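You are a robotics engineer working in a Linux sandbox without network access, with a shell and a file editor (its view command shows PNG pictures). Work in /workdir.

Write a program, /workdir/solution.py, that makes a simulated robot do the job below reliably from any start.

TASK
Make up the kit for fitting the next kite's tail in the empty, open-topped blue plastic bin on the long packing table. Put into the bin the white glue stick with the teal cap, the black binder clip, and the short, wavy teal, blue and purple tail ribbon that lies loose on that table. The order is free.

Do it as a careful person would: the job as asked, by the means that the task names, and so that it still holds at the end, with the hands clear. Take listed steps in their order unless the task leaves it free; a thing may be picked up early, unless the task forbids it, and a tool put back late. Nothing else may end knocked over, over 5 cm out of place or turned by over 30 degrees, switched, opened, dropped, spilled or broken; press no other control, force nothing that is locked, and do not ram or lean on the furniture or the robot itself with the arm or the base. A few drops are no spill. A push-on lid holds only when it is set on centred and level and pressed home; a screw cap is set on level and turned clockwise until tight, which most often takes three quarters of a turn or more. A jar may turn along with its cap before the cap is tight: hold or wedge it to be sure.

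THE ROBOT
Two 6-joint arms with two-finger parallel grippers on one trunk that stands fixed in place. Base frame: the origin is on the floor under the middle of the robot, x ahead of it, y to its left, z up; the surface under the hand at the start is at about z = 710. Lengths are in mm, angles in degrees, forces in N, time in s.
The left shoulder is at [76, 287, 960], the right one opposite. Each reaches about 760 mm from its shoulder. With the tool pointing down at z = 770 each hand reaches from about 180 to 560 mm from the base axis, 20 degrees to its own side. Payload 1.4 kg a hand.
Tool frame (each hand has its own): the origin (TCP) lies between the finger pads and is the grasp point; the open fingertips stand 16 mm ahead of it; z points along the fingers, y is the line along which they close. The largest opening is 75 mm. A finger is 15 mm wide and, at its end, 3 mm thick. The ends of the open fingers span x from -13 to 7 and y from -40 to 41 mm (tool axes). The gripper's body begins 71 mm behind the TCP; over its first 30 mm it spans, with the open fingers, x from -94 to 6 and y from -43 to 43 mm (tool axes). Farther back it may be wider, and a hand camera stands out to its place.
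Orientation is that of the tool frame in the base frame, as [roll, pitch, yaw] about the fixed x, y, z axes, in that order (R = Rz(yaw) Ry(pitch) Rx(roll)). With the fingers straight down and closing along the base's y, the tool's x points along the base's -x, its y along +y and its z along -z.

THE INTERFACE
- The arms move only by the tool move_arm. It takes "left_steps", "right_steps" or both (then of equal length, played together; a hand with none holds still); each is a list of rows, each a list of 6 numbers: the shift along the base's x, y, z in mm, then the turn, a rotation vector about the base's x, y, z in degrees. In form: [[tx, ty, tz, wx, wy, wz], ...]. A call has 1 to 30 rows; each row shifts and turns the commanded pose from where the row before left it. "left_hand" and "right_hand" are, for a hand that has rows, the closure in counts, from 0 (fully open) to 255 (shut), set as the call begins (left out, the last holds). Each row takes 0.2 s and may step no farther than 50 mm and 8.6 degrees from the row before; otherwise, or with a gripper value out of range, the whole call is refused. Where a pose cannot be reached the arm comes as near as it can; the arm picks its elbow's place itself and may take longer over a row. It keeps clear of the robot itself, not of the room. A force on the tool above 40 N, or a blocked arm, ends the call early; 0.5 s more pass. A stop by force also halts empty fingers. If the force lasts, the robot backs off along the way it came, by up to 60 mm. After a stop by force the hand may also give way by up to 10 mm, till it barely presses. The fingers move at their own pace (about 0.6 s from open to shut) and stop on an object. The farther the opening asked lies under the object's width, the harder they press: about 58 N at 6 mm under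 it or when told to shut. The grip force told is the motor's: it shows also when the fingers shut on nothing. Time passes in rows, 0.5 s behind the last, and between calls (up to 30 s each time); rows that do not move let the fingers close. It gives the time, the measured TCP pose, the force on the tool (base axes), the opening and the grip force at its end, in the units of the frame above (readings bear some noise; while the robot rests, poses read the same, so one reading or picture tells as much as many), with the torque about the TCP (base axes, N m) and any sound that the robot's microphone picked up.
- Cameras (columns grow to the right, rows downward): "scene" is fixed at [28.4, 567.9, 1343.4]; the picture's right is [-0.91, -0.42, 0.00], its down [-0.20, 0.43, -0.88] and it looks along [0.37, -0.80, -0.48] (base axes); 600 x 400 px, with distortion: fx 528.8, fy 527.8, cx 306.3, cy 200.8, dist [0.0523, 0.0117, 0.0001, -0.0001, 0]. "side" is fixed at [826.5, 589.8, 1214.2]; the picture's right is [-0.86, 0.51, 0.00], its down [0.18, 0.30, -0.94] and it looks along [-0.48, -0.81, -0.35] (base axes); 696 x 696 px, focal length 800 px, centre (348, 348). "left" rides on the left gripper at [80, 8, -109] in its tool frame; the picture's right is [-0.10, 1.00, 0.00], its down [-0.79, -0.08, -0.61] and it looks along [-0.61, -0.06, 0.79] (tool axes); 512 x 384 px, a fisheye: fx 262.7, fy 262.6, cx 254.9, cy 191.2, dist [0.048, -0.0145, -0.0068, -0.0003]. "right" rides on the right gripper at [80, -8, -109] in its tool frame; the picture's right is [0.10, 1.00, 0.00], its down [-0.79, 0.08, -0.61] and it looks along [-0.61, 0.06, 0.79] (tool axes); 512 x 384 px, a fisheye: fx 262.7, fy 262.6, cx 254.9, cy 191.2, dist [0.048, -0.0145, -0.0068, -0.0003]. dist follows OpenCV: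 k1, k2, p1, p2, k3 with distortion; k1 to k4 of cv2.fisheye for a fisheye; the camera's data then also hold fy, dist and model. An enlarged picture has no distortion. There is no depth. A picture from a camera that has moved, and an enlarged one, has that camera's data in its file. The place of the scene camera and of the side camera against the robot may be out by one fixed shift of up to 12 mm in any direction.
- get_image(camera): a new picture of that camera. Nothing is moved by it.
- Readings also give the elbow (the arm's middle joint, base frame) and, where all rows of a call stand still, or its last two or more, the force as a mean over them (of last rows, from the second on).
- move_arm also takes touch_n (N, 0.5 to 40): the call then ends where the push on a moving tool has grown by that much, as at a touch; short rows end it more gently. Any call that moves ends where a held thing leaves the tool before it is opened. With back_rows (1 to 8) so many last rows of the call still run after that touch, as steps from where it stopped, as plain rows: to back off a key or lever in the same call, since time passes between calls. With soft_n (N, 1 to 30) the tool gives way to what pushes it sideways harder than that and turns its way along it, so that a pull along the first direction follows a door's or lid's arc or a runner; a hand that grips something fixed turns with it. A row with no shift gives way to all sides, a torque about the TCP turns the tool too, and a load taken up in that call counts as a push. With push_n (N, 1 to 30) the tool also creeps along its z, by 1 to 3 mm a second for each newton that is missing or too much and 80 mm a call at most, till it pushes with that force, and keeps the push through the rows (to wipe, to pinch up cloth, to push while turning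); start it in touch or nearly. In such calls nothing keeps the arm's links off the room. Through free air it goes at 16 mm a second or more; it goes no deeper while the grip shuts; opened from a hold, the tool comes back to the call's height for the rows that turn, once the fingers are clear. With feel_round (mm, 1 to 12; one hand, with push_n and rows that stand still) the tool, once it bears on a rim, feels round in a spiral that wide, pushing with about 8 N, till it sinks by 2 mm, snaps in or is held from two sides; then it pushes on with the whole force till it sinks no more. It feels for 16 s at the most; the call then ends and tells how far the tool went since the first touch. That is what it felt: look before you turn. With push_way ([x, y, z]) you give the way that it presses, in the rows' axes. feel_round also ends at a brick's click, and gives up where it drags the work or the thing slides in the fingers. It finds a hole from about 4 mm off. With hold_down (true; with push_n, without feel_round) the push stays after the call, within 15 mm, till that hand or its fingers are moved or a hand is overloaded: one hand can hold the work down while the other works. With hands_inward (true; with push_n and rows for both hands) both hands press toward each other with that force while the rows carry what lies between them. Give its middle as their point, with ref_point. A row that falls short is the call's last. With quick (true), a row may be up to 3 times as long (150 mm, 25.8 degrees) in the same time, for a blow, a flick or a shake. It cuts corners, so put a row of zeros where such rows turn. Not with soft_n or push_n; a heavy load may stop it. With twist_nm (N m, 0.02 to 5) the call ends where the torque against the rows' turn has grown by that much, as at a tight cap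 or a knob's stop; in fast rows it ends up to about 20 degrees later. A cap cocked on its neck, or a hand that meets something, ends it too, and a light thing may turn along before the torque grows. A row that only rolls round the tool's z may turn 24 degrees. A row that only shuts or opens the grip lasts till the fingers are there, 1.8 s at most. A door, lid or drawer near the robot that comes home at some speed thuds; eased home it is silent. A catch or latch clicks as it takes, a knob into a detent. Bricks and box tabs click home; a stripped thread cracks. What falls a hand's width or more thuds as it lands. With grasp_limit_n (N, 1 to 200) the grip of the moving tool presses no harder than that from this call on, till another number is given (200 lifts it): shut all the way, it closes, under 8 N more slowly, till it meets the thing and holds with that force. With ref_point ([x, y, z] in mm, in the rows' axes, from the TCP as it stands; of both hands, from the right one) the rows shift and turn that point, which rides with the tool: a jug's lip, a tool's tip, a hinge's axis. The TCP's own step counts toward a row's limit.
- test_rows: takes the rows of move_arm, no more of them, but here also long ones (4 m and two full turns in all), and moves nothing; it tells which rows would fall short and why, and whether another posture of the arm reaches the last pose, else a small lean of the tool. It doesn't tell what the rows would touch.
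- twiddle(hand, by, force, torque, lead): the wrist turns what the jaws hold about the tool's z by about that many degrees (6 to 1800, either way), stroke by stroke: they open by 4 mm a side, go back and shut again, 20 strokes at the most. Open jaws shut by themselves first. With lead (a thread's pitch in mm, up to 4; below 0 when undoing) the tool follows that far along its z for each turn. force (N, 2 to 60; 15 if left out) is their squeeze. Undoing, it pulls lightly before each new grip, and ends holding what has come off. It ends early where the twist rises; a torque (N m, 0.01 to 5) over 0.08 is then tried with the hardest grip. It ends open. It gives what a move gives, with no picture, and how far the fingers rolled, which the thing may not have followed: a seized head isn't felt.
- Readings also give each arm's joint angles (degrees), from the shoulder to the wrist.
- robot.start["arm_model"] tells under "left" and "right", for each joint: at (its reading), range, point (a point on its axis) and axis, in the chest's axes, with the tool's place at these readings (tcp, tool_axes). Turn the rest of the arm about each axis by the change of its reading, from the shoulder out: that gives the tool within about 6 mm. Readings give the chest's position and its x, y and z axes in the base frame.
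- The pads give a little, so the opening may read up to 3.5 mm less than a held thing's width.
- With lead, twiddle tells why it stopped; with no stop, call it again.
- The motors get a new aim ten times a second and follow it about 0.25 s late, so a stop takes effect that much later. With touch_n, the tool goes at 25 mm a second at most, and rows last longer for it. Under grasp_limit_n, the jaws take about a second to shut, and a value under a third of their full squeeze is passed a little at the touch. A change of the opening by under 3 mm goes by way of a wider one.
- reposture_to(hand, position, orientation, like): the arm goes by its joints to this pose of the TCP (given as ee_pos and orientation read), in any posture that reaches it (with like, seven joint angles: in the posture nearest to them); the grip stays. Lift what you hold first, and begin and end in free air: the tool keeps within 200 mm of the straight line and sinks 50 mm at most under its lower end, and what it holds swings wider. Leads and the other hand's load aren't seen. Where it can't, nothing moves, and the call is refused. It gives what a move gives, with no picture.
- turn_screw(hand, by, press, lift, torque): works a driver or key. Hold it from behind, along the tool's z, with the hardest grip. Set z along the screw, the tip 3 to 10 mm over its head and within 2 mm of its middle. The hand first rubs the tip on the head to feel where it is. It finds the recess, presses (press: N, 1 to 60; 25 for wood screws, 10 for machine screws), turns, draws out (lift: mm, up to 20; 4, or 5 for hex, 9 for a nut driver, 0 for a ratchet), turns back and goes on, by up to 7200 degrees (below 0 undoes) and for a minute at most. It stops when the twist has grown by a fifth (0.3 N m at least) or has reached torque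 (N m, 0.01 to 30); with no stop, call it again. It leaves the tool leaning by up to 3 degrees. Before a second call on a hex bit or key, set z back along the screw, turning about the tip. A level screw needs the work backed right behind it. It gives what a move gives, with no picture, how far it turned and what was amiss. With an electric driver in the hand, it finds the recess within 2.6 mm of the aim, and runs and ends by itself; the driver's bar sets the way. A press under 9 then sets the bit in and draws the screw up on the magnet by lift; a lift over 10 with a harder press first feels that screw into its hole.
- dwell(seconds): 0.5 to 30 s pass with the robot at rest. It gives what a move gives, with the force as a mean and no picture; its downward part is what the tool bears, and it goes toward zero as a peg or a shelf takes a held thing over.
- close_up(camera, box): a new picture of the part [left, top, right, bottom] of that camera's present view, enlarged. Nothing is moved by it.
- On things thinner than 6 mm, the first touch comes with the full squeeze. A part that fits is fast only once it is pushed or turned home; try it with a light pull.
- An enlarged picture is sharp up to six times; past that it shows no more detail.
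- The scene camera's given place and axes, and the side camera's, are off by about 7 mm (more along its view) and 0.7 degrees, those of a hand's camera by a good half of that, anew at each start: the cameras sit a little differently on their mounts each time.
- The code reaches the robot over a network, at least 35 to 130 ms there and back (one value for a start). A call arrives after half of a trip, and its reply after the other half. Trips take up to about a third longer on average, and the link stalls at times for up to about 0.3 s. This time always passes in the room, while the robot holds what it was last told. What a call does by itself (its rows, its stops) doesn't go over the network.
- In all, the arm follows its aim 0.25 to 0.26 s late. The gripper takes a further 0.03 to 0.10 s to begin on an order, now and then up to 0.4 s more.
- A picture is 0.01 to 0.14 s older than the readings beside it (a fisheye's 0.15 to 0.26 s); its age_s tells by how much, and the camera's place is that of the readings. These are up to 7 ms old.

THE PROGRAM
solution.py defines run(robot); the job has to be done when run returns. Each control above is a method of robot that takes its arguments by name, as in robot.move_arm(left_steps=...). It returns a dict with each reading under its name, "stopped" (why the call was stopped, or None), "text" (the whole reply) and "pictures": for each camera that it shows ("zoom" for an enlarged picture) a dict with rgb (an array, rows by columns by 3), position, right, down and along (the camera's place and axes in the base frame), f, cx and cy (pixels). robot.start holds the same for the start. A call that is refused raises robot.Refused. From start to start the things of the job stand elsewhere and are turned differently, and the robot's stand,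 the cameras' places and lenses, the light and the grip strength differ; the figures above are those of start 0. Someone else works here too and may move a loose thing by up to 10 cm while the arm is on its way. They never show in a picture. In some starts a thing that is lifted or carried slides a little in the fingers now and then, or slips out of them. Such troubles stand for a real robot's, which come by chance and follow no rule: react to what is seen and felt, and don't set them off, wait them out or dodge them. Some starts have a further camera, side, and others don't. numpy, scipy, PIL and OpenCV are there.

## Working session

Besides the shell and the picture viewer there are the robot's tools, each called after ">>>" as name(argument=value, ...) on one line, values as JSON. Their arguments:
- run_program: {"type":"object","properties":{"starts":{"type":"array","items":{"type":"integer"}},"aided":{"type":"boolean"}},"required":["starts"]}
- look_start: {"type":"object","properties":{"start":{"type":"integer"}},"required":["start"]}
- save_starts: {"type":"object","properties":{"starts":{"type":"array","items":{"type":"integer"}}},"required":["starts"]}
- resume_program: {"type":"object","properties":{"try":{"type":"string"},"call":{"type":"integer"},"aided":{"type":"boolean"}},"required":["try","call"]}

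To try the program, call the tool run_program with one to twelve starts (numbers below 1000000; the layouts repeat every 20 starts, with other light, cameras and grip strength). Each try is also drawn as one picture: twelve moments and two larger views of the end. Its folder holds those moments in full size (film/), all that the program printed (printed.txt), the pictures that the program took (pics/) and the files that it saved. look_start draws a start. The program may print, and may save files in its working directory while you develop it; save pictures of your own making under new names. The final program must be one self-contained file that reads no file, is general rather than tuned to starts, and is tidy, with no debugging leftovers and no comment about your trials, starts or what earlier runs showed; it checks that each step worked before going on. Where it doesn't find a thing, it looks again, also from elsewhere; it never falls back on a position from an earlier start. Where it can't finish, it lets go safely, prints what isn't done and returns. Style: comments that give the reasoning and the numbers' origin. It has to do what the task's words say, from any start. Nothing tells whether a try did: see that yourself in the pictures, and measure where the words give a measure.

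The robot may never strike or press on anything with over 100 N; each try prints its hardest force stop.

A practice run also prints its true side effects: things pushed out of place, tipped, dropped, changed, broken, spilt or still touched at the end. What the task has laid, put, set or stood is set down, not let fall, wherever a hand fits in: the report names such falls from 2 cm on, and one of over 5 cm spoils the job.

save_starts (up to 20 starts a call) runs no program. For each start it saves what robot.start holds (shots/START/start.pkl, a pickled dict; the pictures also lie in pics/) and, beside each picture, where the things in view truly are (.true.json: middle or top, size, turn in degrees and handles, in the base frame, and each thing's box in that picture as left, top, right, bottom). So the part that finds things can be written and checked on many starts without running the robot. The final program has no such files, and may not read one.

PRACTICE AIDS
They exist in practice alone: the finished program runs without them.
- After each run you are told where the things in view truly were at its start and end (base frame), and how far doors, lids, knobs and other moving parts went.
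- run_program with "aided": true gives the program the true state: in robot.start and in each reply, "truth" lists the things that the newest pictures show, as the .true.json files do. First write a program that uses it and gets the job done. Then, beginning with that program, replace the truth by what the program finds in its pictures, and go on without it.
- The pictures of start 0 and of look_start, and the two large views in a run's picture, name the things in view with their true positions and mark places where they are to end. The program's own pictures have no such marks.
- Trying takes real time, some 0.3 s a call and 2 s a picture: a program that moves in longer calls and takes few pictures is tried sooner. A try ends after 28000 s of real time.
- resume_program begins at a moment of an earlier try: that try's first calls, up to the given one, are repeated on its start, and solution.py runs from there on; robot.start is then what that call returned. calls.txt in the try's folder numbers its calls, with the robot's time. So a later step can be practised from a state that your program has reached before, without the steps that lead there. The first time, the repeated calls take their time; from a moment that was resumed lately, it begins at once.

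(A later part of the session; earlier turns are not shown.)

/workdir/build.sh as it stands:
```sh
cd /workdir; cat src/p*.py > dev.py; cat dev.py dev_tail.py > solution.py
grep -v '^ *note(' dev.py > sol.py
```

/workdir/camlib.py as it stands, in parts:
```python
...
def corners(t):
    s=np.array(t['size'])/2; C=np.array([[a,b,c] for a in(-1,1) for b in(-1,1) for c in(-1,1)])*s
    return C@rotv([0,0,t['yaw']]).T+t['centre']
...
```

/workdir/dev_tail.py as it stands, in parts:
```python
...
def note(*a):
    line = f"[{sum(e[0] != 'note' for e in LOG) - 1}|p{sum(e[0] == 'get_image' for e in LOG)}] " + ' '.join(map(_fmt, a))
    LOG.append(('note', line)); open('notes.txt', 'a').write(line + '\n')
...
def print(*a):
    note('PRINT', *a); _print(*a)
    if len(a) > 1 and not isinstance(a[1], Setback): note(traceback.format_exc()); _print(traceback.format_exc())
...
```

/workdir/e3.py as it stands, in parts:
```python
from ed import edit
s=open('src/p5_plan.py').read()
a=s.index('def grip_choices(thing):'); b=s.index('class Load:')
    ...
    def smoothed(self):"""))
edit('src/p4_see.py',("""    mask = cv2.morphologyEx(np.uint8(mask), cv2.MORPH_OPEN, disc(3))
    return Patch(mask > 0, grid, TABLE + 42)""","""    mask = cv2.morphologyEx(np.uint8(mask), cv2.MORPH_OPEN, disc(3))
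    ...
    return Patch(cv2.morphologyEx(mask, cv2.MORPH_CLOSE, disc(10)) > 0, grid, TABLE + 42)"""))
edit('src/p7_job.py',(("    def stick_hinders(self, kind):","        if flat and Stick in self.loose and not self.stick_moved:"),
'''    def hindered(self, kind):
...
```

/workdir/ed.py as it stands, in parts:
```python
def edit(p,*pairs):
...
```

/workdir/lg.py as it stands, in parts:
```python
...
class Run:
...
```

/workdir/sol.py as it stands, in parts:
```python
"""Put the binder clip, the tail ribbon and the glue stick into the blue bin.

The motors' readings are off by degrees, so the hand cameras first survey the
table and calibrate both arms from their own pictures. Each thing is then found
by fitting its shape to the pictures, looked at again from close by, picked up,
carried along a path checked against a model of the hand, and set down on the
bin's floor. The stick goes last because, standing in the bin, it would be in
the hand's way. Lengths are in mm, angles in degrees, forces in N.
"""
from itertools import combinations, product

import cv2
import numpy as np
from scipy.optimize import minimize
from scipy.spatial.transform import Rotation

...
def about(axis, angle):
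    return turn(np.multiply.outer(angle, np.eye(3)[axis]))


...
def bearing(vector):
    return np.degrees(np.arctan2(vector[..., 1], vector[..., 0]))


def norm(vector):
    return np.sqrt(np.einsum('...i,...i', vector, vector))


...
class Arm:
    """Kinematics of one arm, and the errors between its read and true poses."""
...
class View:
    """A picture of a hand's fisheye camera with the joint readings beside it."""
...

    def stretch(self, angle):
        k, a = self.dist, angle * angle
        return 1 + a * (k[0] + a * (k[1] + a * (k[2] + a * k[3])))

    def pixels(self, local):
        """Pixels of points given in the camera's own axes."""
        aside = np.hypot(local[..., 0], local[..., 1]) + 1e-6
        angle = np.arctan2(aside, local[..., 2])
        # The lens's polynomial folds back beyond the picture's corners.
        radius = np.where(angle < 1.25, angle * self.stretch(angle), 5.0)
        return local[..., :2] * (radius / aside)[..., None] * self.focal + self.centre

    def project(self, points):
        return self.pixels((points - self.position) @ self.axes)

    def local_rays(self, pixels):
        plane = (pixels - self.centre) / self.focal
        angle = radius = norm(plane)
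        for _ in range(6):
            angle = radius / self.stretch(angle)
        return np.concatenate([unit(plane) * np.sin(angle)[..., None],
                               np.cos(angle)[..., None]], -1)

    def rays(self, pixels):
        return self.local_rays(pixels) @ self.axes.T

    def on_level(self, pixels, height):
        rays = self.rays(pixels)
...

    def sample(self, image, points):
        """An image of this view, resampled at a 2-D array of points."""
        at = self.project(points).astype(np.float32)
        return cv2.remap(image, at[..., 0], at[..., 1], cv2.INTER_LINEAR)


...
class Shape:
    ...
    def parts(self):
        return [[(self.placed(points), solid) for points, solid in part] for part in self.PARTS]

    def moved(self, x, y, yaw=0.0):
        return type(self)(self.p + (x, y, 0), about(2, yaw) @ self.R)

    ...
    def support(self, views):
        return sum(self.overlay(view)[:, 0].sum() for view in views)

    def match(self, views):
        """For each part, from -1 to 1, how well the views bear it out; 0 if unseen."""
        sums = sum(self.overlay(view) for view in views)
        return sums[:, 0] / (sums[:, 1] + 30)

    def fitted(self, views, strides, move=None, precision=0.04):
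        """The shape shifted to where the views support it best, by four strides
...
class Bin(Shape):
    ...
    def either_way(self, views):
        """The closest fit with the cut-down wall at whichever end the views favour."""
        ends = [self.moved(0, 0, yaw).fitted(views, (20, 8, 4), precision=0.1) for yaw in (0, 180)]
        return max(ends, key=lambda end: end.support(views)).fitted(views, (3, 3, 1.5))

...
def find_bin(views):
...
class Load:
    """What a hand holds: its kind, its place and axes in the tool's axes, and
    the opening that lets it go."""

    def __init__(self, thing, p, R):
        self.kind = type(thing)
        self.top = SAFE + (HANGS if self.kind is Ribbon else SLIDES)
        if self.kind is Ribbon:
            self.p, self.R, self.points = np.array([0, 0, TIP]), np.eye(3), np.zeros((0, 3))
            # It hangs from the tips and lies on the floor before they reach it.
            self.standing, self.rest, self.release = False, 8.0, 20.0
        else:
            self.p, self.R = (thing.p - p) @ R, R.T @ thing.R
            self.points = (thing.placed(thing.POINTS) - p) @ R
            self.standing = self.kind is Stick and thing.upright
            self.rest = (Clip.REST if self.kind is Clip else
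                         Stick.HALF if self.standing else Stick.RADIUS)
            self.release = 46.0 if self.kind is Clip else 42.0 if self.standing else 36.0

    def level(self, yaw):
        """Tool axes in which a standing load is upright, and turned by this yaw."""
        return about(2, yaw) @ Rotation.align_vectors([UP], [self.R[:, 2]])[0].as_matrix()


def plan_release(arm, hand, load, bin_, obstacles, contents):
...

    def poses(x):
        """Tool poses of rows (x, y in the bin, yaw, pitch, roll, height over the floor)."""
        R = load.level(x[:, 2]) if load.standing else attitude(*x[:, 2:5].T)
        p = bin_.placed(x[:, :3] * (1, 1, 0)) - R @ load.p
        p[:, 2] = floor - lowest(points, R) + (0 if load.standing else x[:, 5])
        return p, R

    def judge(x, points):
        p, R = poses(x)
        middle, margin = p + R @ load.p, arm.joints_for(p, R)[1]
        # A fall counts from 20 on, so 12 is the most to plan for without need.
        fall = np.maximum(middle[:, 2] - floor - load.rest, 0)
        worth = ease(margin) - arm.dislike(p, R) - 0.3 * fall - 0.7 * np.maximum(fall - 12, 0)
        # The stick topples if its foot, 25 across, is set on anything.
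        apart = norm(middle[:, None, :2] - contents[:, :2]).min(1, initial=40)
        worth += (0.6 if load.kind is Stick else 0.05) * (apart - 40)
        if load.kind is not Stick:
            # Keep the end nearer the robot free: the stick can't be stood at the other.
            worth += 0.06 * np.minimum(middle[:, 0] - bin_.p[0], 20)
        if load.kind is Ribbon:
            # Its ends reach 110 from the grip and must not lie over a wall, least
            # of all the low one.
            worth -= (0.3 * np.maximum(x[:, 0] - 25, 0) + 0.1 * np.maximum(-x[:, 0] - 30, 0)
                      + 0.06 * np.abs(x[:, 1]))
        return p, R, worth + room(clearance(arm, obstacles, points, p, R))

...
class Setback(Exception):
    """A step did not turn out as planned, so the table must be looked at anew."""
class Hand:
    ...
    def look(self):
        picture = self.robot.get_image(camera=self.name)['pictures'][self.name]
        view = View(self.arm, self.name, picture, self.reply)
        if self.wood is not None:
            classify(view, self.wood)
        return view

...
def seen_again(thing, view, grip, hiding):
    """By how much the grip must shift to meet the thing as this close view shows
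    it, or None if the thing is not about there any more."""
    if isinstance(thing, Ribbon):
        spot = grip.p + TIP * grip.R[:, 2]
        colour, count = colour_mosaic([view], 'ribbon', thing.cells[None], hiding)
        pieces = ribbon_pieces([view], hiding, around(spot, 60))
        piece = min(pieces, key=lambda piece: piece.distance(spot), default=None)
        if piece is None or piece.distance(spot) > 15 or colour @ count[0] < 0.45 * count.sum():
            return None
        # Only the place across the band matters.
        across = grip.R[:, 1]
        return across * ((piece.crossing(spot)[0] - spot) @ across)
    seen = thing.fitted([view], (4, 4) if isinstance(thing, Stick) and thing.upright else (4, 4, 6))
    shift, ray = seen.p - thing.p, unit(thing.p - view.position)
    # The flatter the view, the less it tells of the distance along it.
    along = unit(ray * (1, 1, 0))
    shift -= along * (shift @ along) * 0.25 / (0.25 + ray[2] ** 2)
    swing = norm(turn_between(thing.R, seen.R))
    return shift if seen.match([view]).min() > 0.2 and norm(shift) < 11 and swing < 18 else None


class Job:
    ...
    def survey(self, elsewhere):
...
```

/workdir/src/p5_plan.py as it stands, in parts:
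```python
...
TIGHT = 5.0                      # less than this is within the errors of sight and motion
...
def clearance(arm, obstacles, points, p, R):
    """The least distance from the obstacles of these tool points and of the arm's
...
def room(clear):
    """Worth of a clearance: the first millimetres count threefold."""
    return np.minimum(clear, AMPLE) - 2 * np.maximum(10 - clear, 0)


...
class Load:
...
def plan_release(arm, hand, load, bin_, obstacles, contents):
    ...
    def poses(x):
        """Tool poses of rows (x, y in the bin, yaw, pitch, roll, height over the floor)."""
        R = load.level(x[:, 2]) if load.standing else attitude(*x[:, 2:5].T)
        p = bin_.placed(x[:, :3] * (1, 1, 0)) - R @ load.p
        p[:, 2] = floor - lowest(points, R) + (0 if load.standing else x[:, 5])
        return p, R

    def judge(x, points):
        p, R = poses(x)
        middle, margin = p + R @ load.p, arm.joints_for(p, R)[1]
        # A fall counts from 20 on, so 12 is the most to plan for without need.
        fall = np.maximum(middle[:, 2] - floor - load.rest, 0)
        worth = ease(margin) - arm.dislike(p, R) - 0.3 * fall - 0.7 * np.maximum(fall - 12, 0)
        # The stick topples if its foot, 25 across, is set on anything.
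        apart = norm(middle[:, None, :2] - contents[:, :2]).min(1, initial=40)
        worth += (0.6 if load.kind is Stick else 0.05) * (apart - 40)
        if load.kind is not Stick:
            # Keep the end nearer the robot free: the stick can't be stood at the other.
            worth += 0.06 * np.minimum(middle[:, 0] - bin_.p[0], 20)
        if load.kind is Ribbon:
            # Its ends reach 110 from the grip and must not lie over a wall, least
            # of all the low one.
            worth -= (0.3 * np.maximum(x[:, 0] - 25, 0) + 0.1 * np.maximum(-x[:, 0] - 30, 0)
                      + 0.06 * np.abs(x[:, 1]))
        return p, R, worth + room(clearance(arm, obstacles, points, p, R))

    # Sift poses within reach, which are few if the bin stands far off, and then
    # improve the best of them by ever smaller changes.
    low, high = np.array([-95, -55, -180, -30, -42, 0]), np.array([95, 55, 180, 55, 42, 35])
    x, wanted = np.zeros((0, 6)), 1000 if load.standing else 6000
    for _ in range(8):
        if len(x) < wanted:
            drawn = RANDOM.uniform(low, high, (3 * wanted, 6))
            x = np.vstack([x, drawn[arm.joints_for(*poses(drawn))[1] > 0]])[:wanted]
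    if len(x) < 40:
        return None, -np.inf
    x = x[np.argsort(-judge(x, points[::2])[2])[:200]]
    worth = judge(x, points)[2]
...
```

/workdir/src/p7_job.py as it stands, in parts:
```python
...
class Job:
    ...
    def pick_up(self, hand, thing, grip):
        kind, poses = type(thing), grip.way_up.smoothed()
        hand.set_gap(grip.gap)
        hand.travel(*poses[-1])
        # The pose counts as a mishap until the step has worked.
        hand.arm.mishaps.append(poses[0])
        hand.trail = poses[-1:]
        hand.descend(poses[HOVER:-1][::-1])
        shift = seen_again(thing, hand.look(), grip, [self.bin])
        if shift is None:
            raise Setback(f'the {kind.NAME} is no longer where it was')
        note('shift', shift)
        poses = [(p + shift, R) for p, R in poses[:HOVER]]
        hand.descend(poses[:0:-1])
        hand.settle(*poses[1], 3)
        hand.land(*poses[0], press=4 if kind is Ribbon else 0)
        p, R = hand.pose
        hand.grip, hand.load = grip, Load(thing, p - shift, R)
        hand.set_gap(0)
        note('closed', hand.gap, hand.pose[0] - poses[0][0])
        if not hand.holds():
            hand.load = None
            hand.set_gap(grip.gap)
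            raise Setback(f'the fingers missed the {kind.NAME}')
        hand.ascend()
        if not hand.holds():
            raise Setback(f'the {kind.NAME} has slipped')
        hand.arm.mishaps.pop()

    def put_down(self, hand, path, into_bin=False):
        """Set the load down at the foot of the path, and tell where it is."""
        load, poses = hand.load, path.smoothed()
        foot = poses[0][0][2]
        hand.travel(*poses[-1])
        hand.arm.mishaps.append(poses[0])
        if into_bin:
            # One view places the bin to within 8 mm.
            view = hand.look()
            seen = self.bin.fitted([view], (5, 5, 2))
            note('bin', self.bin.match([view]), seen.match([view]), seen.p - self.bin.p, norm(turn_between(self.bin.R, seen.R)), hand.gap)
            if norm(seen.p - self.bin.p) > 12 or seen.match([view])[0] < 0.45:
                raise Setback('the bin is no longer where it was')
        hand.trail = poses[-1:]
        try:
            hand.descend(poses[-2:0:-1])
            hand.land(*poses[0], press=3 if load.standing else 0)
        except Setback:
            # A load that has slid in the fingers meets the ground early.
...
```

View /workdir/view/s.png

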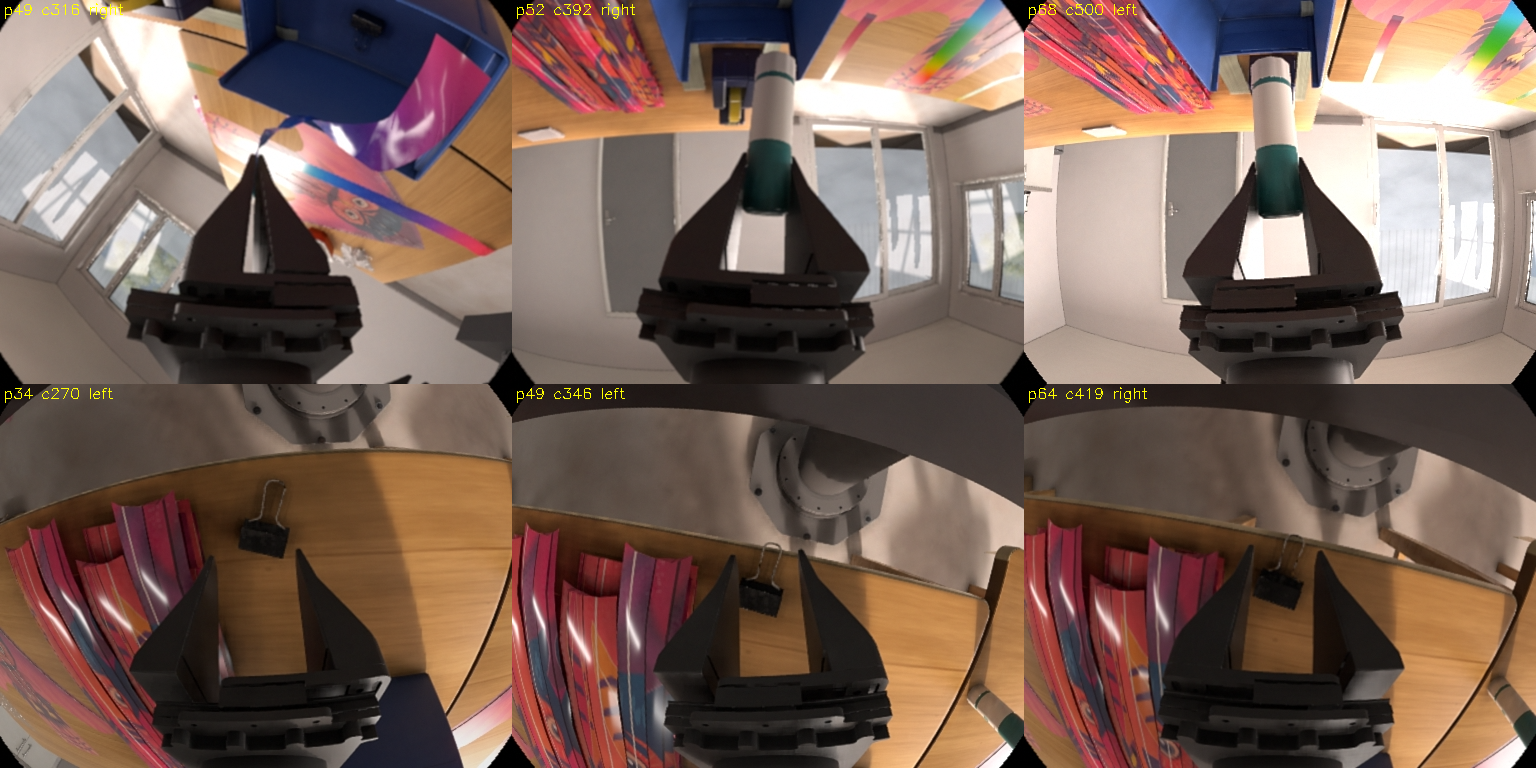

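```bash
cd /workdir; cp -r src src_bak3; cat ed.py; python3 - <<'EOF'
from ed import edit
edit('src/p5_plan.py',
("0.7 * np.maximum(fall - 12, 0)","1.5 * np.maximum(fall - 12, 0)"),
("""        return p, R, worth + room(clearance(arm, obstacles, points, p, R))
""","""        # Any pose that keeps clear is better than one that doesn't, however low that is.
        clear = clearance(arm, obstacles, points, p, R)
        return p, R, worth + room(clear) - 8 * np.maximum(TIGHT + 1 - clear, 0)
"""),
("1000 if load.standing else 6000","2000 if load.standing else 12000"))
edit('src/p7_job.py',
("""            # One view places the bin to within 8 mm.
            view = hand.look()
            seen = self.bin.fitted([view], (5, 5, 2))
""","""            self.check_bin(hand.look())
"""),
(("            note('bin', self.bin.match","        hand.trail = poses[-1:]\n        try:"),""),
("""    def put_down(self""","""    def check_bin(self, view):
        \"\"\"One view places the bin to within 12 mm, and the load may hide a good part of it.\"\"\"
        seen = self.bin.fitted([view], (5, 5, 2))
        before, now = self.bin.match([view])[0], seen.match([view])[0]
        note('bin', before, now, seen.p - self.bin.p)
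        if now < 0.35 or (norm(seen.p - self.bin.p) > 12 and now > before):
            raise Setback('the bin is no longer where it was')

    def put_down(self"""))
EOF
sed -n '/def check_bin/,/def make_next/p' src/p7_job.py
```

```text
def edit(p,*pairs):
    s=open(p).read()
    for a,b in pairs:
        if isinstance(a,tuple):
            i=s.index(a[0]); j=s.index(a[1],i) if a[1] else len(s); s=s[:i]+b+s[j:]
        else:
            assert s.count(a)==1,(p,a,s.count(a)); s=s.replace(a,b)
    open(p,'w').write(s)
    def check_bin(self, view):
        """One view places the bin to within 12 mm, and the load may hide a good part of it."""
        seen = self.bin.fitted([view], (5, 5, 2))
        before, now = self.bin.match([view])[0], seen.match([view])[0]
        note('bin', before, now, seen.p - self.bin.p)
        if now < 0.35 or (norm(seen.p - self.bin.p) > 12 and now > before):
            raise Setback('the bin is no longer where it was')

    def put_down(self, hand, path, into_bin=False):
        """Set the load down at the foot of the path, and tell where it is."""
        load, poses = hand.load, path.smoothed()
        foot = poses[0][0][2]
        hand.travel(*poses[-1])
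        hand.arm.mishaps.append(poses[0])
        if into_bin:
            self.check_bin(hand.look())
        hand.trail = poses[-1:]
        try:
            hand.descend(poses[-2:0:-1])
            hand.land(*poses[0], press=3 if load.standing else 0)
        except Setback:
            # A load that has slid in the fingers meets the ground early.
            if hand.pose[0][2] > foot + SLIDES + 10:
                raise
        note('down', hand.gap, hand.pose[0] - poses[0][0])
        if not hand.holds():
            raise Setback(f'the {load.kind.NAME} has slipped')
        if hand.pose[0][2] > foot + 4:
            hand.give_in()
        p, R = hand.pose
        hand.load = None
        hand.set_gap(load.release)
        hand.ascend()
        hand.set_gap(OPEN)
        hand.arm.mishaps.pop()
        return p + R @ load.p

    def make_next_move(self):
```

```bash
cd /workdir; python3 - <<'EOF'
from ed import edit
edit('src/p0_head.py',(('"""Put the binder','from itertools'),'''"""Put the binder clip, the tail ribbon and the glue stick into the blue bin.

The motors' readings are off by degrees, so the hand cameras first survey the
table and calibrate both arms from their own pictures. Each thing is then found
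by fitting its shape to the pictures, looked at again from close by, picked up,
carried along a path checked against a model of the hand, set down on the bin's
floor, and looked for there. The stick goes last because, standing in the bin,
it would be in the hand's way; if it hinders a grip, it is stood aside till then.

Any step that doesn't work raises a Setback. The hands then put down what they
hold, and the table is surveyed anew from other places.

Lengths are in mm, angles in degrees, forces in N.
"""
'''))
EOF
sh build.sh; awk 'length>100 {print FILENAME": "FNR": "length}' sol.py; python3 -m pyflakes sol.py 2>&1 | head; python3 -m pycodestyle --max-line-length=100 sol.py 2>&1 | head; python3 - <<'EOF'
import ast,re,collections
s=open('/workdir/sol.py').read(); t=ast.parse(s)
names=collections.Counter(re.findall(r'[A-Za-z_]\w*',s))
for n in ast.walk(t):
    if isinstance(n,(ast.FunctionDef,ast.ClassDef)) and names[n.name]<2: print('unused def',n.name)
    if isinstance(n,ast.FunctionDef):
        stores={x.id for x in ast.walk(n) if isinstance(x,ast.Name) and isinstance(x.ctx,ast.Store)}|{a.arg for a in n.args.args}
        loads={x.id for x in ast.walk(n) if isinstance(x,ast.Name) and isinstance(x.ctx,ast.Load)}
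        if stores-loads-{'_','self'}: print(n.name,'unused',stores-loads-{'_','self'})
st={x.attr for x in ast.walk(t) if isinstance(x,ast.Attribute) and isinstance(x.ctx,ast.Store)}
ld={x.attr for x in ast.walk(t) if isinstance(x,ast.Attribute) and isinstance(x.ctx,ast.Load)}
print('attrs',st-ld)
g={x.id for n in t.body if isinstance(n,ast.Assign) for x in ast.walk(n) if isinstance(x,ast.Name) and isinstance(x.ctx,ast.Store)}
print([x for x in g if names[x]<2])
L=s.split('\n')
for i,l in enumerate(L):
    if l.startswith('# ----'):
        k=0
        while L[i-1-k]=='': k+=1
        print(k,l)
print(re.findall(r'\n{4,}',s), [l for l in L if l!=l.rstrip()])
print([l for l in L if re.search(r'note|debug|trial|start \d|\brun[s]? \b|open\(|pickle|truth',l)])
EOF
```

```text
python3.13: No module named pyflakes
python3.13: No module named pycodestyle
unused def on_level
evidence unused {'view'}
attrs set()
[]
2 # ------------------------------------------------------------------ geometry
2 # ---------------------------------------------------------------- hand model
2 # --------------------------------------------------------------- calibration
1 # ------------------------------------------------------------------- colours
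2 # -------------------------------------------------------------------- shapes
2 # ------------------------------------------------------------ finding things
1 # ------------------------------------------------------------------ planning
2 # -------------------------------------------------------------------- motion
2 # ------------------------------------------------------------------- the job
[] []
["    # The rail that the fingers run on, from the task's figures.", '    """20 wide and some 220 long. Its hue runs from teal to magenta, so it tells', '        and how plainly it runs that way (0 to 1)."""']
```

```bash
cd /workdir; python3 - <<'EOF'
from ed import edit
edit('src/p1_geometry.py',(("    def on_level","    def sample"),""),
("""    def rays(self, pixels):
        return self.local_rays(pixels) @ self.axes.T

""",""))
for f in ('src/p4_see.py','src/p5_plan.py'):
    s=open(f).read(); open(f,'w').write('\n'+s)
edit('src/p5_plan.py',
('''    """What a hand holds: its kind, its place and axes in the tool's axes, and
    the opening that lets it go."""''','''    """What a hand holds: its kind, its place and axes in the tool's axes, the height
    at which it comes to rest, and the opening that lets it go with 6 to 9 a side."""'''),
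("""    def poses(x):
        \"\"\"Tool poses of rows (x, y in the bin""","""    def poses(x):
        \"\"\"Tool poses of rows (x, y in the bin"""),
("""    def judge(x, points):
        p, R = poses(x)
""","""    def judge(x, points):
        \"\"\"The rows' tool poses and their worth, in mm of clearance.\"\"\"
        p, R = poses(x)
"""))
edit('src/p7_job.py',
("""    return shift if seen.match""","""    # Sight errs by some 5 mm; twice that, or a plain turn, means that the thing was moved.
    return shift if seen.match"""),
("""        \"\"\"Whether this thing could be taken much better if the other two were gone.\"\"\"""",
"""        \"\"\"Whether the other two things cost this one's best grip about half of an
        ample clearance.\"\"\""""))
EOF
sh build.sh; grep -n "local_rays\|\.rays(" sol.py; grep -n "on_level\|\.rays(" *.py | grep -v "^sol\|^dev\|^keep" | head -5
```

```text
228:    def local_rays(self, pixels):
```

```bash
cd /workdir; python3 - <<'EOF'
from ed import edit
edit('src/p1_geometry.py',(("    def local_rays","    def sample"),""),
(("    def stretch(self","    def pixels"),""),
("""        # The lens's polynomial folds back beyond the picture's corners.
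        radius = np.where(angle < 1.25, angle * self.stretch(angle), 5.0)
""","""        stretch = np.polyval([*self.dist[::-1], 1], angle * angle)
        # The lens's polynomial folds back beyond the picture's corners.
        radius = np.where(angle < 1.25, angle * stretch, 5.0)
"""))
EOF
sh build.sh; sed -n '/^class View/,/^def level_grid/p' sol.py; cat > t46.py <<'EOF'
import sol,sol_old,numpy as np,time
from data import survey
st,V,T=survey(104)
P=np.random.default_rng(0).uniform((200,-300,710),(700,300,800),(200000,3))
for M in (sol,sol_old):
    a=M.Arm(st,'left'); v=M.View(a,V[0][0],V[0][2],V[0][1]); t=time.time(); x=v.project(P); print(time.time()-t,x[:2],x.dtype,type(v.dist))
    t=time.time()
    for _ in range(3000): v.project(P[:20])
    print(time.time()-t)
EOF
cat src_bak3/p*.py | grep -v '^ *note(' > sol_old.py; python3 t46.py
```

```text
class View:
    """A picture of a hand's fisheye camera with the joint readings beside it."""

    def __init__(self, arm, hand, picture, reply):
        self.arm, self.hand = arm, hand
        self.rgb = np.asarray(picture['rgb'], np.uint8)
        self.focal = np.array([picture['f'], picture['fy']])
        self.centre = np.array([picture['cx'], picture['cy']])
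        self.dist = picture['dist']
        self.q = arm.inverse(*read_pose(reply, hand))[0]
        self.gap = reply[hand + '_finger_gap']
        self.evidence = {}
        self.place()

    def place(self):
        self.position, self.axes = self.arm.camera_pose(self.q)

    def pixels(self, local):
        """Pixels of points given in the camera's own axes."""
        aside = np.hypot(local[..., 0], local[..., 1]) + 1e-6
        angle = np.arctan2(aside, local[..., 2])
        stretch = np.polyval([*self.dist[::-1], 1], angle * angle)
        # The lens's polynomial folds back beyond the picture's corners.
        radius = np.where(angle < 1.25, angle * stretch, 5.0)
        return local[..., :2] * (radius / aside)[..., None] * self.focal + self.centre

    def project(self, points):
        return self.pixels((points - self.position) @ self.axes)

    def sample(self, image, points):
        """An image of this view, resampled at a 2-D array of points."""
        at = self.project(points).astype(np.float32)
        return cv2.remap(image, at[..., 0], at[..., 1], cv2.INTER_LINEAR)


def level_grid(x_range, y_range, height, step):
0.04860186576843262 [[132.8701913  192.99069978]
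 [278.84246998   8.57065924]] float64 <class 'numpy.ndarray'>
0.24010205268859863
0.034076690673828125 [[132.8701913  192.99069978]
 [278.84246998   8.57065924]] float64 <class 'numpy.ndarray'>
0.16318917274475098
```

>>> run_program(starts=[60,70,73,75,76,77])

```text
start 60: the program ran to its end; ended at 507 s after 269 calls; force stops 0; side effects: none; picture: runs/020_start60/film.png
truly, at the start (base frame, mm): glue stick middle [324.0, 16.0, 758.0], turned -91.0 degrees; bin marked TAILS middle [604.0, -15.0, 773.0], turned 93.0 degrees; binder clip middle [308.0, -96.0, 718.0], turned -156.0 degrees; curled ribbon middle [422.0, 39.0, 714.0]; kite rod middle [545.0, 224.0, 711.0]
truly, at the end (base frame, mm): glue stick middle [559.0, -26.0, 763.0], turned -137.0 degrees; bin marked TAILS middle [604.0, -15.0, 773.0], turned 93.0 degrees; binder clip middle [605.0, -42.0, 723.0], turned 0.0 degrees; curled ribbon middle [615.0, 1.0, 722.0]; kite rod middle [497.0, 426.0, 711.0]; long rainbow tail middle [496.0, 340.0, 695.0]; kite rod middle [541.0, 471.0, 711.0]; crumpled tissue middle [388.0, 662.0, 717.0]; kite rod middle [545.0, 224.0, 711.0]
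truly, parts that move: tape reel turns from 0 (shut) to 360 (open) degrees: 0 at the start, 0 to 0 on the way, 0 at the end
Done: the binder clip, the ribbon and the glue stick are in the bin.

start 70: the program ran to its end; ended at 470 s after 264 calls; force stops 0; side effects: none; picture: runs/020_start70/film.png
truly, at the start (base frame, mm): glue stick middle [300.0, 98.0, 758.0], turned -142.0 degrees; bin marked TAILS middle [509.0, 35.0, 772.0], turned -6.0 degrees; binder clip middle [350.0, -47.0, 718.0], turned 162.0 degrees; curled ribbon middle [372.0, 89.0, 714.0]; packed kite middle [608.0, -305.0, 746.0]; packed kite middle [594.0, -246.0, 746.0]; packed kite middle [598.0, -305.0, 722.0], turned 90.0 degrees; packed kite middle [625.0, -304.0, 738.0], turned 90.0 degrees; packed kite middle [599.0, -187.0, 730.0], turned 90.0 degrees; packed kite middle [638.0, -247.0, 738.0], turned 90.0 degrees; kite rod middle [503.0, -510.0, 711.0]; packed kite middle [634.0, -187.0, 746.0]; packed kite middle [646.0, -304.0, 730.0], turned 90.0 degrees; packed kite middle [629.0, -188.0, 738.0], turned 90.0 degrees; packed kite middle [595.0, -131.0, 746.0]; packed kite middle [592.0, -130.0, 722.0], turned 90.0 degrees
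truly, at the end (base frame, mm): glue stick middle [529.0, -13.0, 762.0], turned 155.0 degrees; bin marked TAILS middle [509.0, 35.0, 772.0], turned -6.0 degrees; binder clip middle [515.0, 98.0, 722.0], turned 176.0 degrees; curled ribbon middle [496.0, 5.0, 720.0]; kite rod middle [447.0, 476.0, 711.0]; long rainbow tail middle [446.0, 390.0, 695.0]; kite rod middle [495.0, 273.0, 711.0]; kite rod middle [491.0, 520.0, 711.0]; kite rod middle [503.0, -510.0, 711.0]; packed kite middle [608.0, -305.0, 746.0]; kite with tails middle [570.0, 478.0, 710.0]; packed kite middle [598.0, -305.0, 722.0], turned 90.0 degrees; packed kite middle [594.0, -246.0, 746.0]
Done: the binder clip, the ribbon and the glue stick are in the bin.

start 73: the program ran to its end; ended at 494 s after 274 calls; force stops 0; side effects: none; picture: runs/020_start73/film.png
truly, at the start (base frame, mm): glue stick middle [384.0, 49.0, 758.0], turned -104.0 degrees; bin marked TAILS middle [650.0, -9.0, 773.0], turned 104.0 degrees; binder clip middle [379.0, -25.0, 718.0], turned 9.0 degrees; curled ribbon middle [472.0, 39.0, 714.0]; kite rod middle [595.0, 223.0, 711.0]
truly, at the end (base frame, mm): glue stick middle [608.0, -16.0, 762.0], turned -91.0 degrees; bin marked TAILS middle [650.0, -9.0, 772.0], turned 104.0 degrees; binder clip middle [657.0, -38.0, 722.0], turned 5.0 degrees; curled ribbon middle [627.0, -60.0, 724.0]; kite rod middle [547.0, 426.0, 711.0]; long rainbow tail middle [546.0, 340.0, 695.0]; crumpled tissue middle [439.0, 662.0, 717.0]
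truly, parts that move: tape reel turns from 0 (shut) to 360 (open) degrees: 0 at the start, 0 to 0 on the way, 0 at the end
Done: the binder clip, the ribbon and the glue stick are in the bin.

start 75: the program ran to its end; ended at 485 s after 263 calls; force stops 0; side effects: none; picture: runs/020_start75/film.png
truly, at the start (base frame, mm): glue stick middle [406.0, -47.0, 758.0], turned 149.0 degrees; bin marked TAILS middle [654.0, -65.0, 773.0], turned 93.0 degrees; binder clip middle [485.0, -123.0, 718.0], turned 85.0 degrees; curled ribbon middle [472.0, -11.0, 714.0]
truly, at the end (base frame, mm): glue stick middle [601.0, -67.0, 763.0], turned 152.0 degrees; bin marked TAILS middle [654.0, -65.0, 773.0], turned 93.0 degrees; binder clip middle [678.0, -23.0, 723.0], turned 11.0 degrees; curled ribbon middle [654.0, -80.0, 723.0]; kite rod middle [547.0, 376.0, 711.0]; crumpled tissue middle [438.0, 612.0, 717.0]; long rainbow tail middle [546.0, 290.0, 695.0]; kite rod middle [591.0, 421.0, 711.0]
truly, parts that move: tape reel turns from 0 (shut) to 360 (open) degrees: 0 at the start, 0 to 0 on the way, 0 at the end
Done: the binder clip, the ribbon and the glue stick are in the bin.

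start 76: the program ran to its end; ended at 767 s after 401 calls; force stops 0; side effects: none; picture: runs/020_start76/film.png
truly, at the start (base frame, mm): glue stick middle [318.0, -14.0, 758.0], turned 123.0 degrees; bin marked TAILS middle [542.0, -37.0, 773.0], turned -84.0 degrees; binder clip middle [265.0, -123.0, 718.0], turned -7.0 degrees; curled ribbon middle [372.0, -11.0, 714.0]; kite rod middle [495.0, 174.0, 711.0]; long rainbow tail middle [446.0, 290.0, 695.0]
truly, at the end (base frame, mm): glue stick middle [599.0, -35.0, 762.0], turned 70.0 degrees; bin marked TAILS middle [542.0, -37.0, 772.0], turned -84.0 degrees; binder clip middle [519.0, -42.0, 722.0], turned 94.0 degrees; curled ribbon middle [482.0, -13.0, 720.0]; kite rod middle [447.0, 376.0, 711.0]; long rainbow tail middle [446.0, 290.0, 695.0]; kite rod middle [491.0, 421.0, 711.0]; crumpled tissue middle [338.0, 612.0, 717.0]; kite rod middle [495.0, 174.0, 711.0]; kite rod middle [482.0, 580.0, 711.0]; kite with tails middle [570.0, 379.0, 710.0]; packed kite middle [608.0, -404.0, 746.0]; packed kite middle [595.0, -346.0, 746.0]; packed kite middle [599.0, -404.0, 722.0], turned 90.0 degrees; kite rod middle [503.0, -610.0, 711.0]; packed kite middle [599.0, -287.0, 730.0], turned 90.0 degrees
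truly, parts that move: tape reel turns from 0 (shut) to 360 (open) degrees: 0 at the start, 0 to 0 on the way, 0 at the end
Setback: the binder clip is no longer where it was
Setback: not all that was packed shows in the bin
Setback: not all that was packed shows in the bin
Not sure: the ribbon was put in the bin, but does not show there.

start 77: the program ran to its end; ended at 502 s after 266 calls; force stops 0; side effects: none; picture: runs/020_start77/film.png
truly, at the start (base frame, mm): glue stick middle [359.0, 35.0, 758.0], turned -140.0 degrees; bin marked TAILS middle [654.0, -65.0, 773.0], turned 93.0 degrees; binder clip middle [452.0, -132.0, 718.0], turned -177.0 degrees; curled ribbon middle [472.0, -11.0, 714.0]
truly, at the end (base frame, mm): glue stick middle [609.0, -69.0, 763.0], turned -136.0 degrees; bin marked TAILS middle [654.0, -65.0, 773.0], turned 93.0 degrees; binder clip middle [659.0, -85.0, 723.0], turned 9.0 degrees; curled ribbon middle [665.0, -73.0, 730.0]; kite rod middle [547.0, 376.0, 711.0]; crumpled tissue middle [438.0, 612.0, 717.0]; long rainbow tail middle [546.0, 290.0, 695.0]; kite rod middle [591.0, 421.0, 711.0]
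truly, parts that move: tape reel turns from 0 (shut) to 360 (open) degrees: 0 at the start, 0 to 0 on the way, 0 at the end
Done: the binder clip, the ribbon and the glue stick are in the bin.
```

```bash
cd /workdir; cat runs/020_start76/notes.txt; grep -h "in bin" runs/020_start{60,70,73,75,77}/notes.txt
```

```text
[30|p12] calibration 0.27 1154 1579
[36|p14] in bin ('bind', 0) ('ribb', 0) ('glue', 0)
[36|p14] stock [537.2 -27.3 710. ] -173.41 ('bind', [259.0, -135.0, 717.0], 83, False) ('ribb', [365.0, -5.0, 714.0], False, False) ('glue', [314.0, -7.0, 758.0], 0, np.True_)
[36|p14] worth binder clip 23.60 23.60
[36|p14] plan binder clip right [ 259. -138.  729.][83. 10.  0.] 56 29.15 True [549. -26. 737.][ 7. 20.  0.] 19.52
[51|p15] refit [-0.97] [-0.97] [-12.  16.   0.] [-12.   11.6   0. ] 7.15 -0.81
[51|p15] PRINT Setback: the binder clip is no longer where it was
[99|p29] in bin ('bind', 0) ('ribb', 0) ('glue', 0)
[99|p29] stock [537.9 -27.7 710. ] -173.57 ('bind', [283.0, -83.0, 717.0], 101, False) ('ribb', [366.0, -5.0, 714.0], False, False) ('glue', [314.0, -8.0, 758.0], 0, np.True_)
[99|p29] worth binder clip 23.60 23.60
[99|p29] plan binder clip left [282. -80. 729.][-79.  10.   0.] 56 31.61 True [534. -30. 740.][ 7. 25. -2.] 19.52
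[114|p30] refit [0.71] [0.97] [ 0.7 -4.2  0. ] [ 0.6 -3.   0. ] 1.47 -0.80
[114|p30] shift [ 0.6 -3.   0. ]
[118|p30] closed 31.30 [ 1.  -0.6  0.5]
[135|p31] bin 0.97 0.98 [-1.3  2.   0. ]
[150|p31] down 30.80 [ 0.6 -0.2  1.4]
[171|p32] in bin ('bind', 217) ('ribb', 0) ('glue', 0)
[171|p32] packed binder clip [540.5 -31.  730.3]
[171|p32] worth ribbon 18.69 22.00
[171|p32] plan ribbon right [373.  56. 727.][108. -10.   0.] 44 20.70 True [550. -16. 738.][ 3. 19.  6.] 20.02
[189|p33] overlap 0.83 0.84
[189|p33] shift [-2.6 -0.9  0. ]
[196|p33] closed 1.00 [-1.3  0.8  0.9]
[217|p34] bin 0.94 0.94 [ 7.8 -1.1  0. ]
[235|p34] down 1.00 [-0.2  0.5 -1.4]
[257|p35] in bin ('bind', 186) ('ribb', 0) ('glue', 0)
[257|p35] packed ribbon [554.4 -13.7 721.6]
[257|p35] PRINT Setback: not all that was packed shows in the bin
[293|p49] in bin ('bind', 205) ('ribb', 0) ('glue', 0)
[293|p49] stock [537.5 -26.9 710. ] -172.93 ('glue', [314.0, -7.0, 758.0], 0, np.True_)
[293|p49] plan glue stick right [312. -10. 789.][50. 35. -0.] 62 31.13 True [590. -26. 794.][-3. 35.  0.] 22.04
[308|p50] refit [0.8, 0.93] [0.87, 0.93] [0.7 2.3 0. ] [0.2 1.6 0. ] 0.00 -0.64
[308|p50] shift [0.2 1.6 0. ]
[312|p50] closed 23.40 [0.15, 0.73, 0.48]
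[329|p51] bin 0.97 0.97 [ 5.7 -4.8  0. ]
[345|p51] down 23.40 [ 1.   1.3 -1.7]
[365|p52] in bin ('bind', 252) ('ribb', 0) ('glue', 299)
[365|p52] packed glue stick [594.3 -25.1 761.4]
[365|p52] PRINT Setback: not all that was packed shows in the bin
[401|p66] in bin ('bind', 247) ('ribb', 0) ('glue', 426)
[401|p66] stock [553.1 -26.  710. ] -172.87
[401|p66] PRINT Not sure: the ribbon was put in the bin, but does not show there.
[401|p66] cpu 113.58
[36|p14] in bin ('bind', 0) ('ribb', 0) ('glue', 0)
[109|p17] in bin ('bind', 231) ('ribb', 0) ('glue', 0)
[196|p20] in bin ('bind', 212) ('ribb', 263) ('glue', 0)
[269|p23] in bin ('bind', 229) ('ribb', 274) ('glue', 262)
[36|p14] in bin ('bind', 0) ('ribb', 0) ('glue', 0)
[108|p17] in bin ('bind', 165) ('ribb', 0) ('glue', 0)
[193|p20] in bin ('bind', 164) ('ribb', 250) ('glue', 0)
[264|p23] in bin ('bind', 186) ('ribb', 270) ('glue', 275)
[36|p14] in bin ('bind', 0) ('ribb', 0) ('glue', 0)
[111|p17] in bin ('bind', 213) ('ribb', 0) ('glue', 0)
[200|p20] in bin ('bind', 121) ('ribb', 285) ('glue', 0)
[274|p23] in bin ('bind', 103) ('ribb', 235) ('glue', 289)
[36|p14] in bin ('bind', 0) ('ribb', 0) ('glue', 0)
[106|p17] in bin ('bind', 127) ('ribb', 0) ('glue', 0)
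[192|p20] in bin ('bind', 139) ('ribb', 254) ('glue', 0)
[263|p23] in bin ('bind', 147) ('ribb', 244) ('glue', 290)
[36|p14] in bin ('bind', 0) ('ribb', 0) ('glue', 0)
[110|p17] in bin ('bind', 215) ('ribb', 0) ('glue', 0)
[195|p20] in bin ('bind', 87) ('ribb', 211) ('glue', 0)
[266|p23] in bin ('bind', 83) ('ribb', 194) ('glue', 316)
```

```bash
cd /workdir; python3 lg.py 020_start76 p 33 34 35 48 49 52
```

```text
(no output)
```

View /workdir/view/s.png

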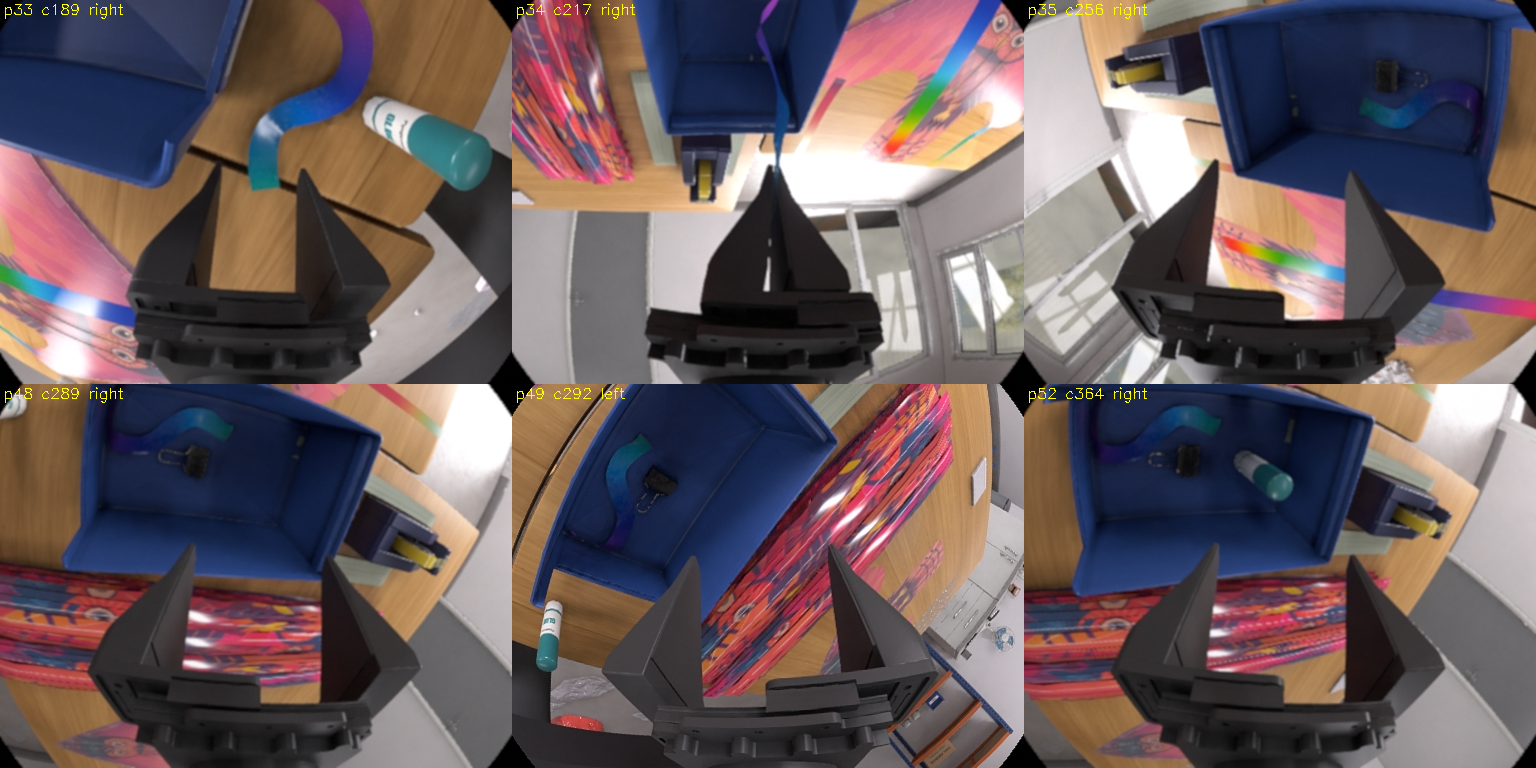

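View /workdir/runs/020_start76/film.png

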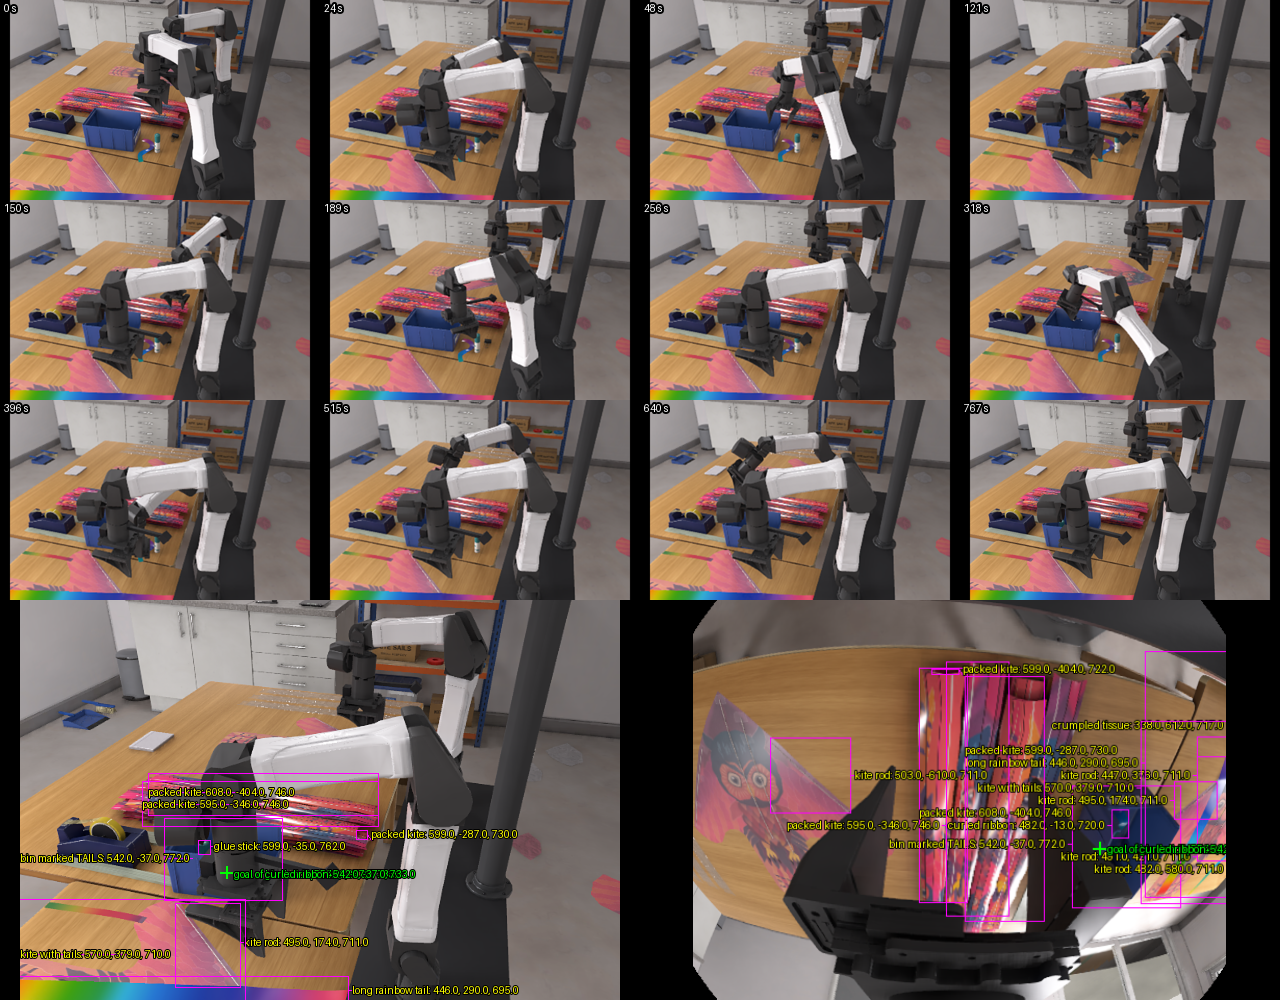

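```bash
cd /workdir; cat > t47.py <<'EOF'
from lg import *
r=Run('020_start76')
V=[r.view(i) for i in range(53,67)]
old=Bin((537.5,-26.9,710),about(2,-172.93))
f=find_bin(V[:12]); print('found',f.p,bearing(f.R[:,0]),f.support(V))
e=f.either_way(V); print('either',e.p,bearing(e.R[:,0]),e.support(V),'old',old.support(V))
o=old.fitted(V,(3,3,1.5)); print(o.p,o.support(V))
for dx in range(-10,30,4): print(dx,round(old.moved(dx,0).support(V)),[round(old.moved(dx,0).support([v])-old.support([v])) for v in V])
ims=[]
for v in V[:14]:
    im=np.ascontiguousarray(v.rgb[...,::-1])
    for b,c in ((old,(0,255,0)),(e,(0,0,255))):
        for pts,_ in b.parts()[0]: cv2.polylines(im,[v.project(pts).round().astype(np.int32)],True,c,1)
    ims.append(im)
ims=[ims[i] for i in (3,4,5,9,10,11,12,13,2)]
cv2.imwrite('view/s.png',np.vstack([np.hstack(ims[i:i+3]) for i in (0,3,6)]))
EOF
python3 t47.py
```

```text
found [645.  -14.6 710. ] 7.890517832647446 167843.91552734375
either [553.1 -26.  710. ] -172.8743352975691 287495.201171875 old 304369.17626953125
[538.7 -27.5 710. ] 304819.611328125
-10 284501 [-793, -1475, -1378, -1655, -1859, -1636, -43, -1114, -1111, -1245, -1764, -1206, -2250, -2340]
-6 293992 [-403, -729, -752, -955, -858, -878, 4, -648, -640, -639, -551, -678, -1295, -1355]
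-2 302236 [-91, -131, -156, -271, -17, -159, 19, -172, -147, -146, 208, -206, -424, -440]
2 304222 [-17, 29, -6, 151, -280, -61, -23, -30, -45, -110, -417, 107, 265, 290]
6 299865 [-137, -173, -237, 61, -945, -376, -97, -199, -250, -349, -1279, -8, -20, -496]
10 294369 [-284, -481, -509, -276, -1649, -767, -157, -472, -584, -558, -1976, -249, -438, -1599]
14 289315 [-443, -776, -665, -730, -2188, -988, -204, -770, -815, -882, -2504, -507, -875, -2705]
18 284036 [-571, -952, -886, -1082, -2746, -1250, -250, -964, -1045, -1346, -3250, -858, -1306, -3829]
22 278510 [-605, -1176, -1206, -1412, -3441, -1596, -295, -1148, -1286, -1868, -3975, -1184, -1780, -4888]
26 272221 [-654, -1432, -1675, -1906, -4113, -2090, -363, -1371, -1652, -2386, -4692, -1507, -2331, -5976]
```

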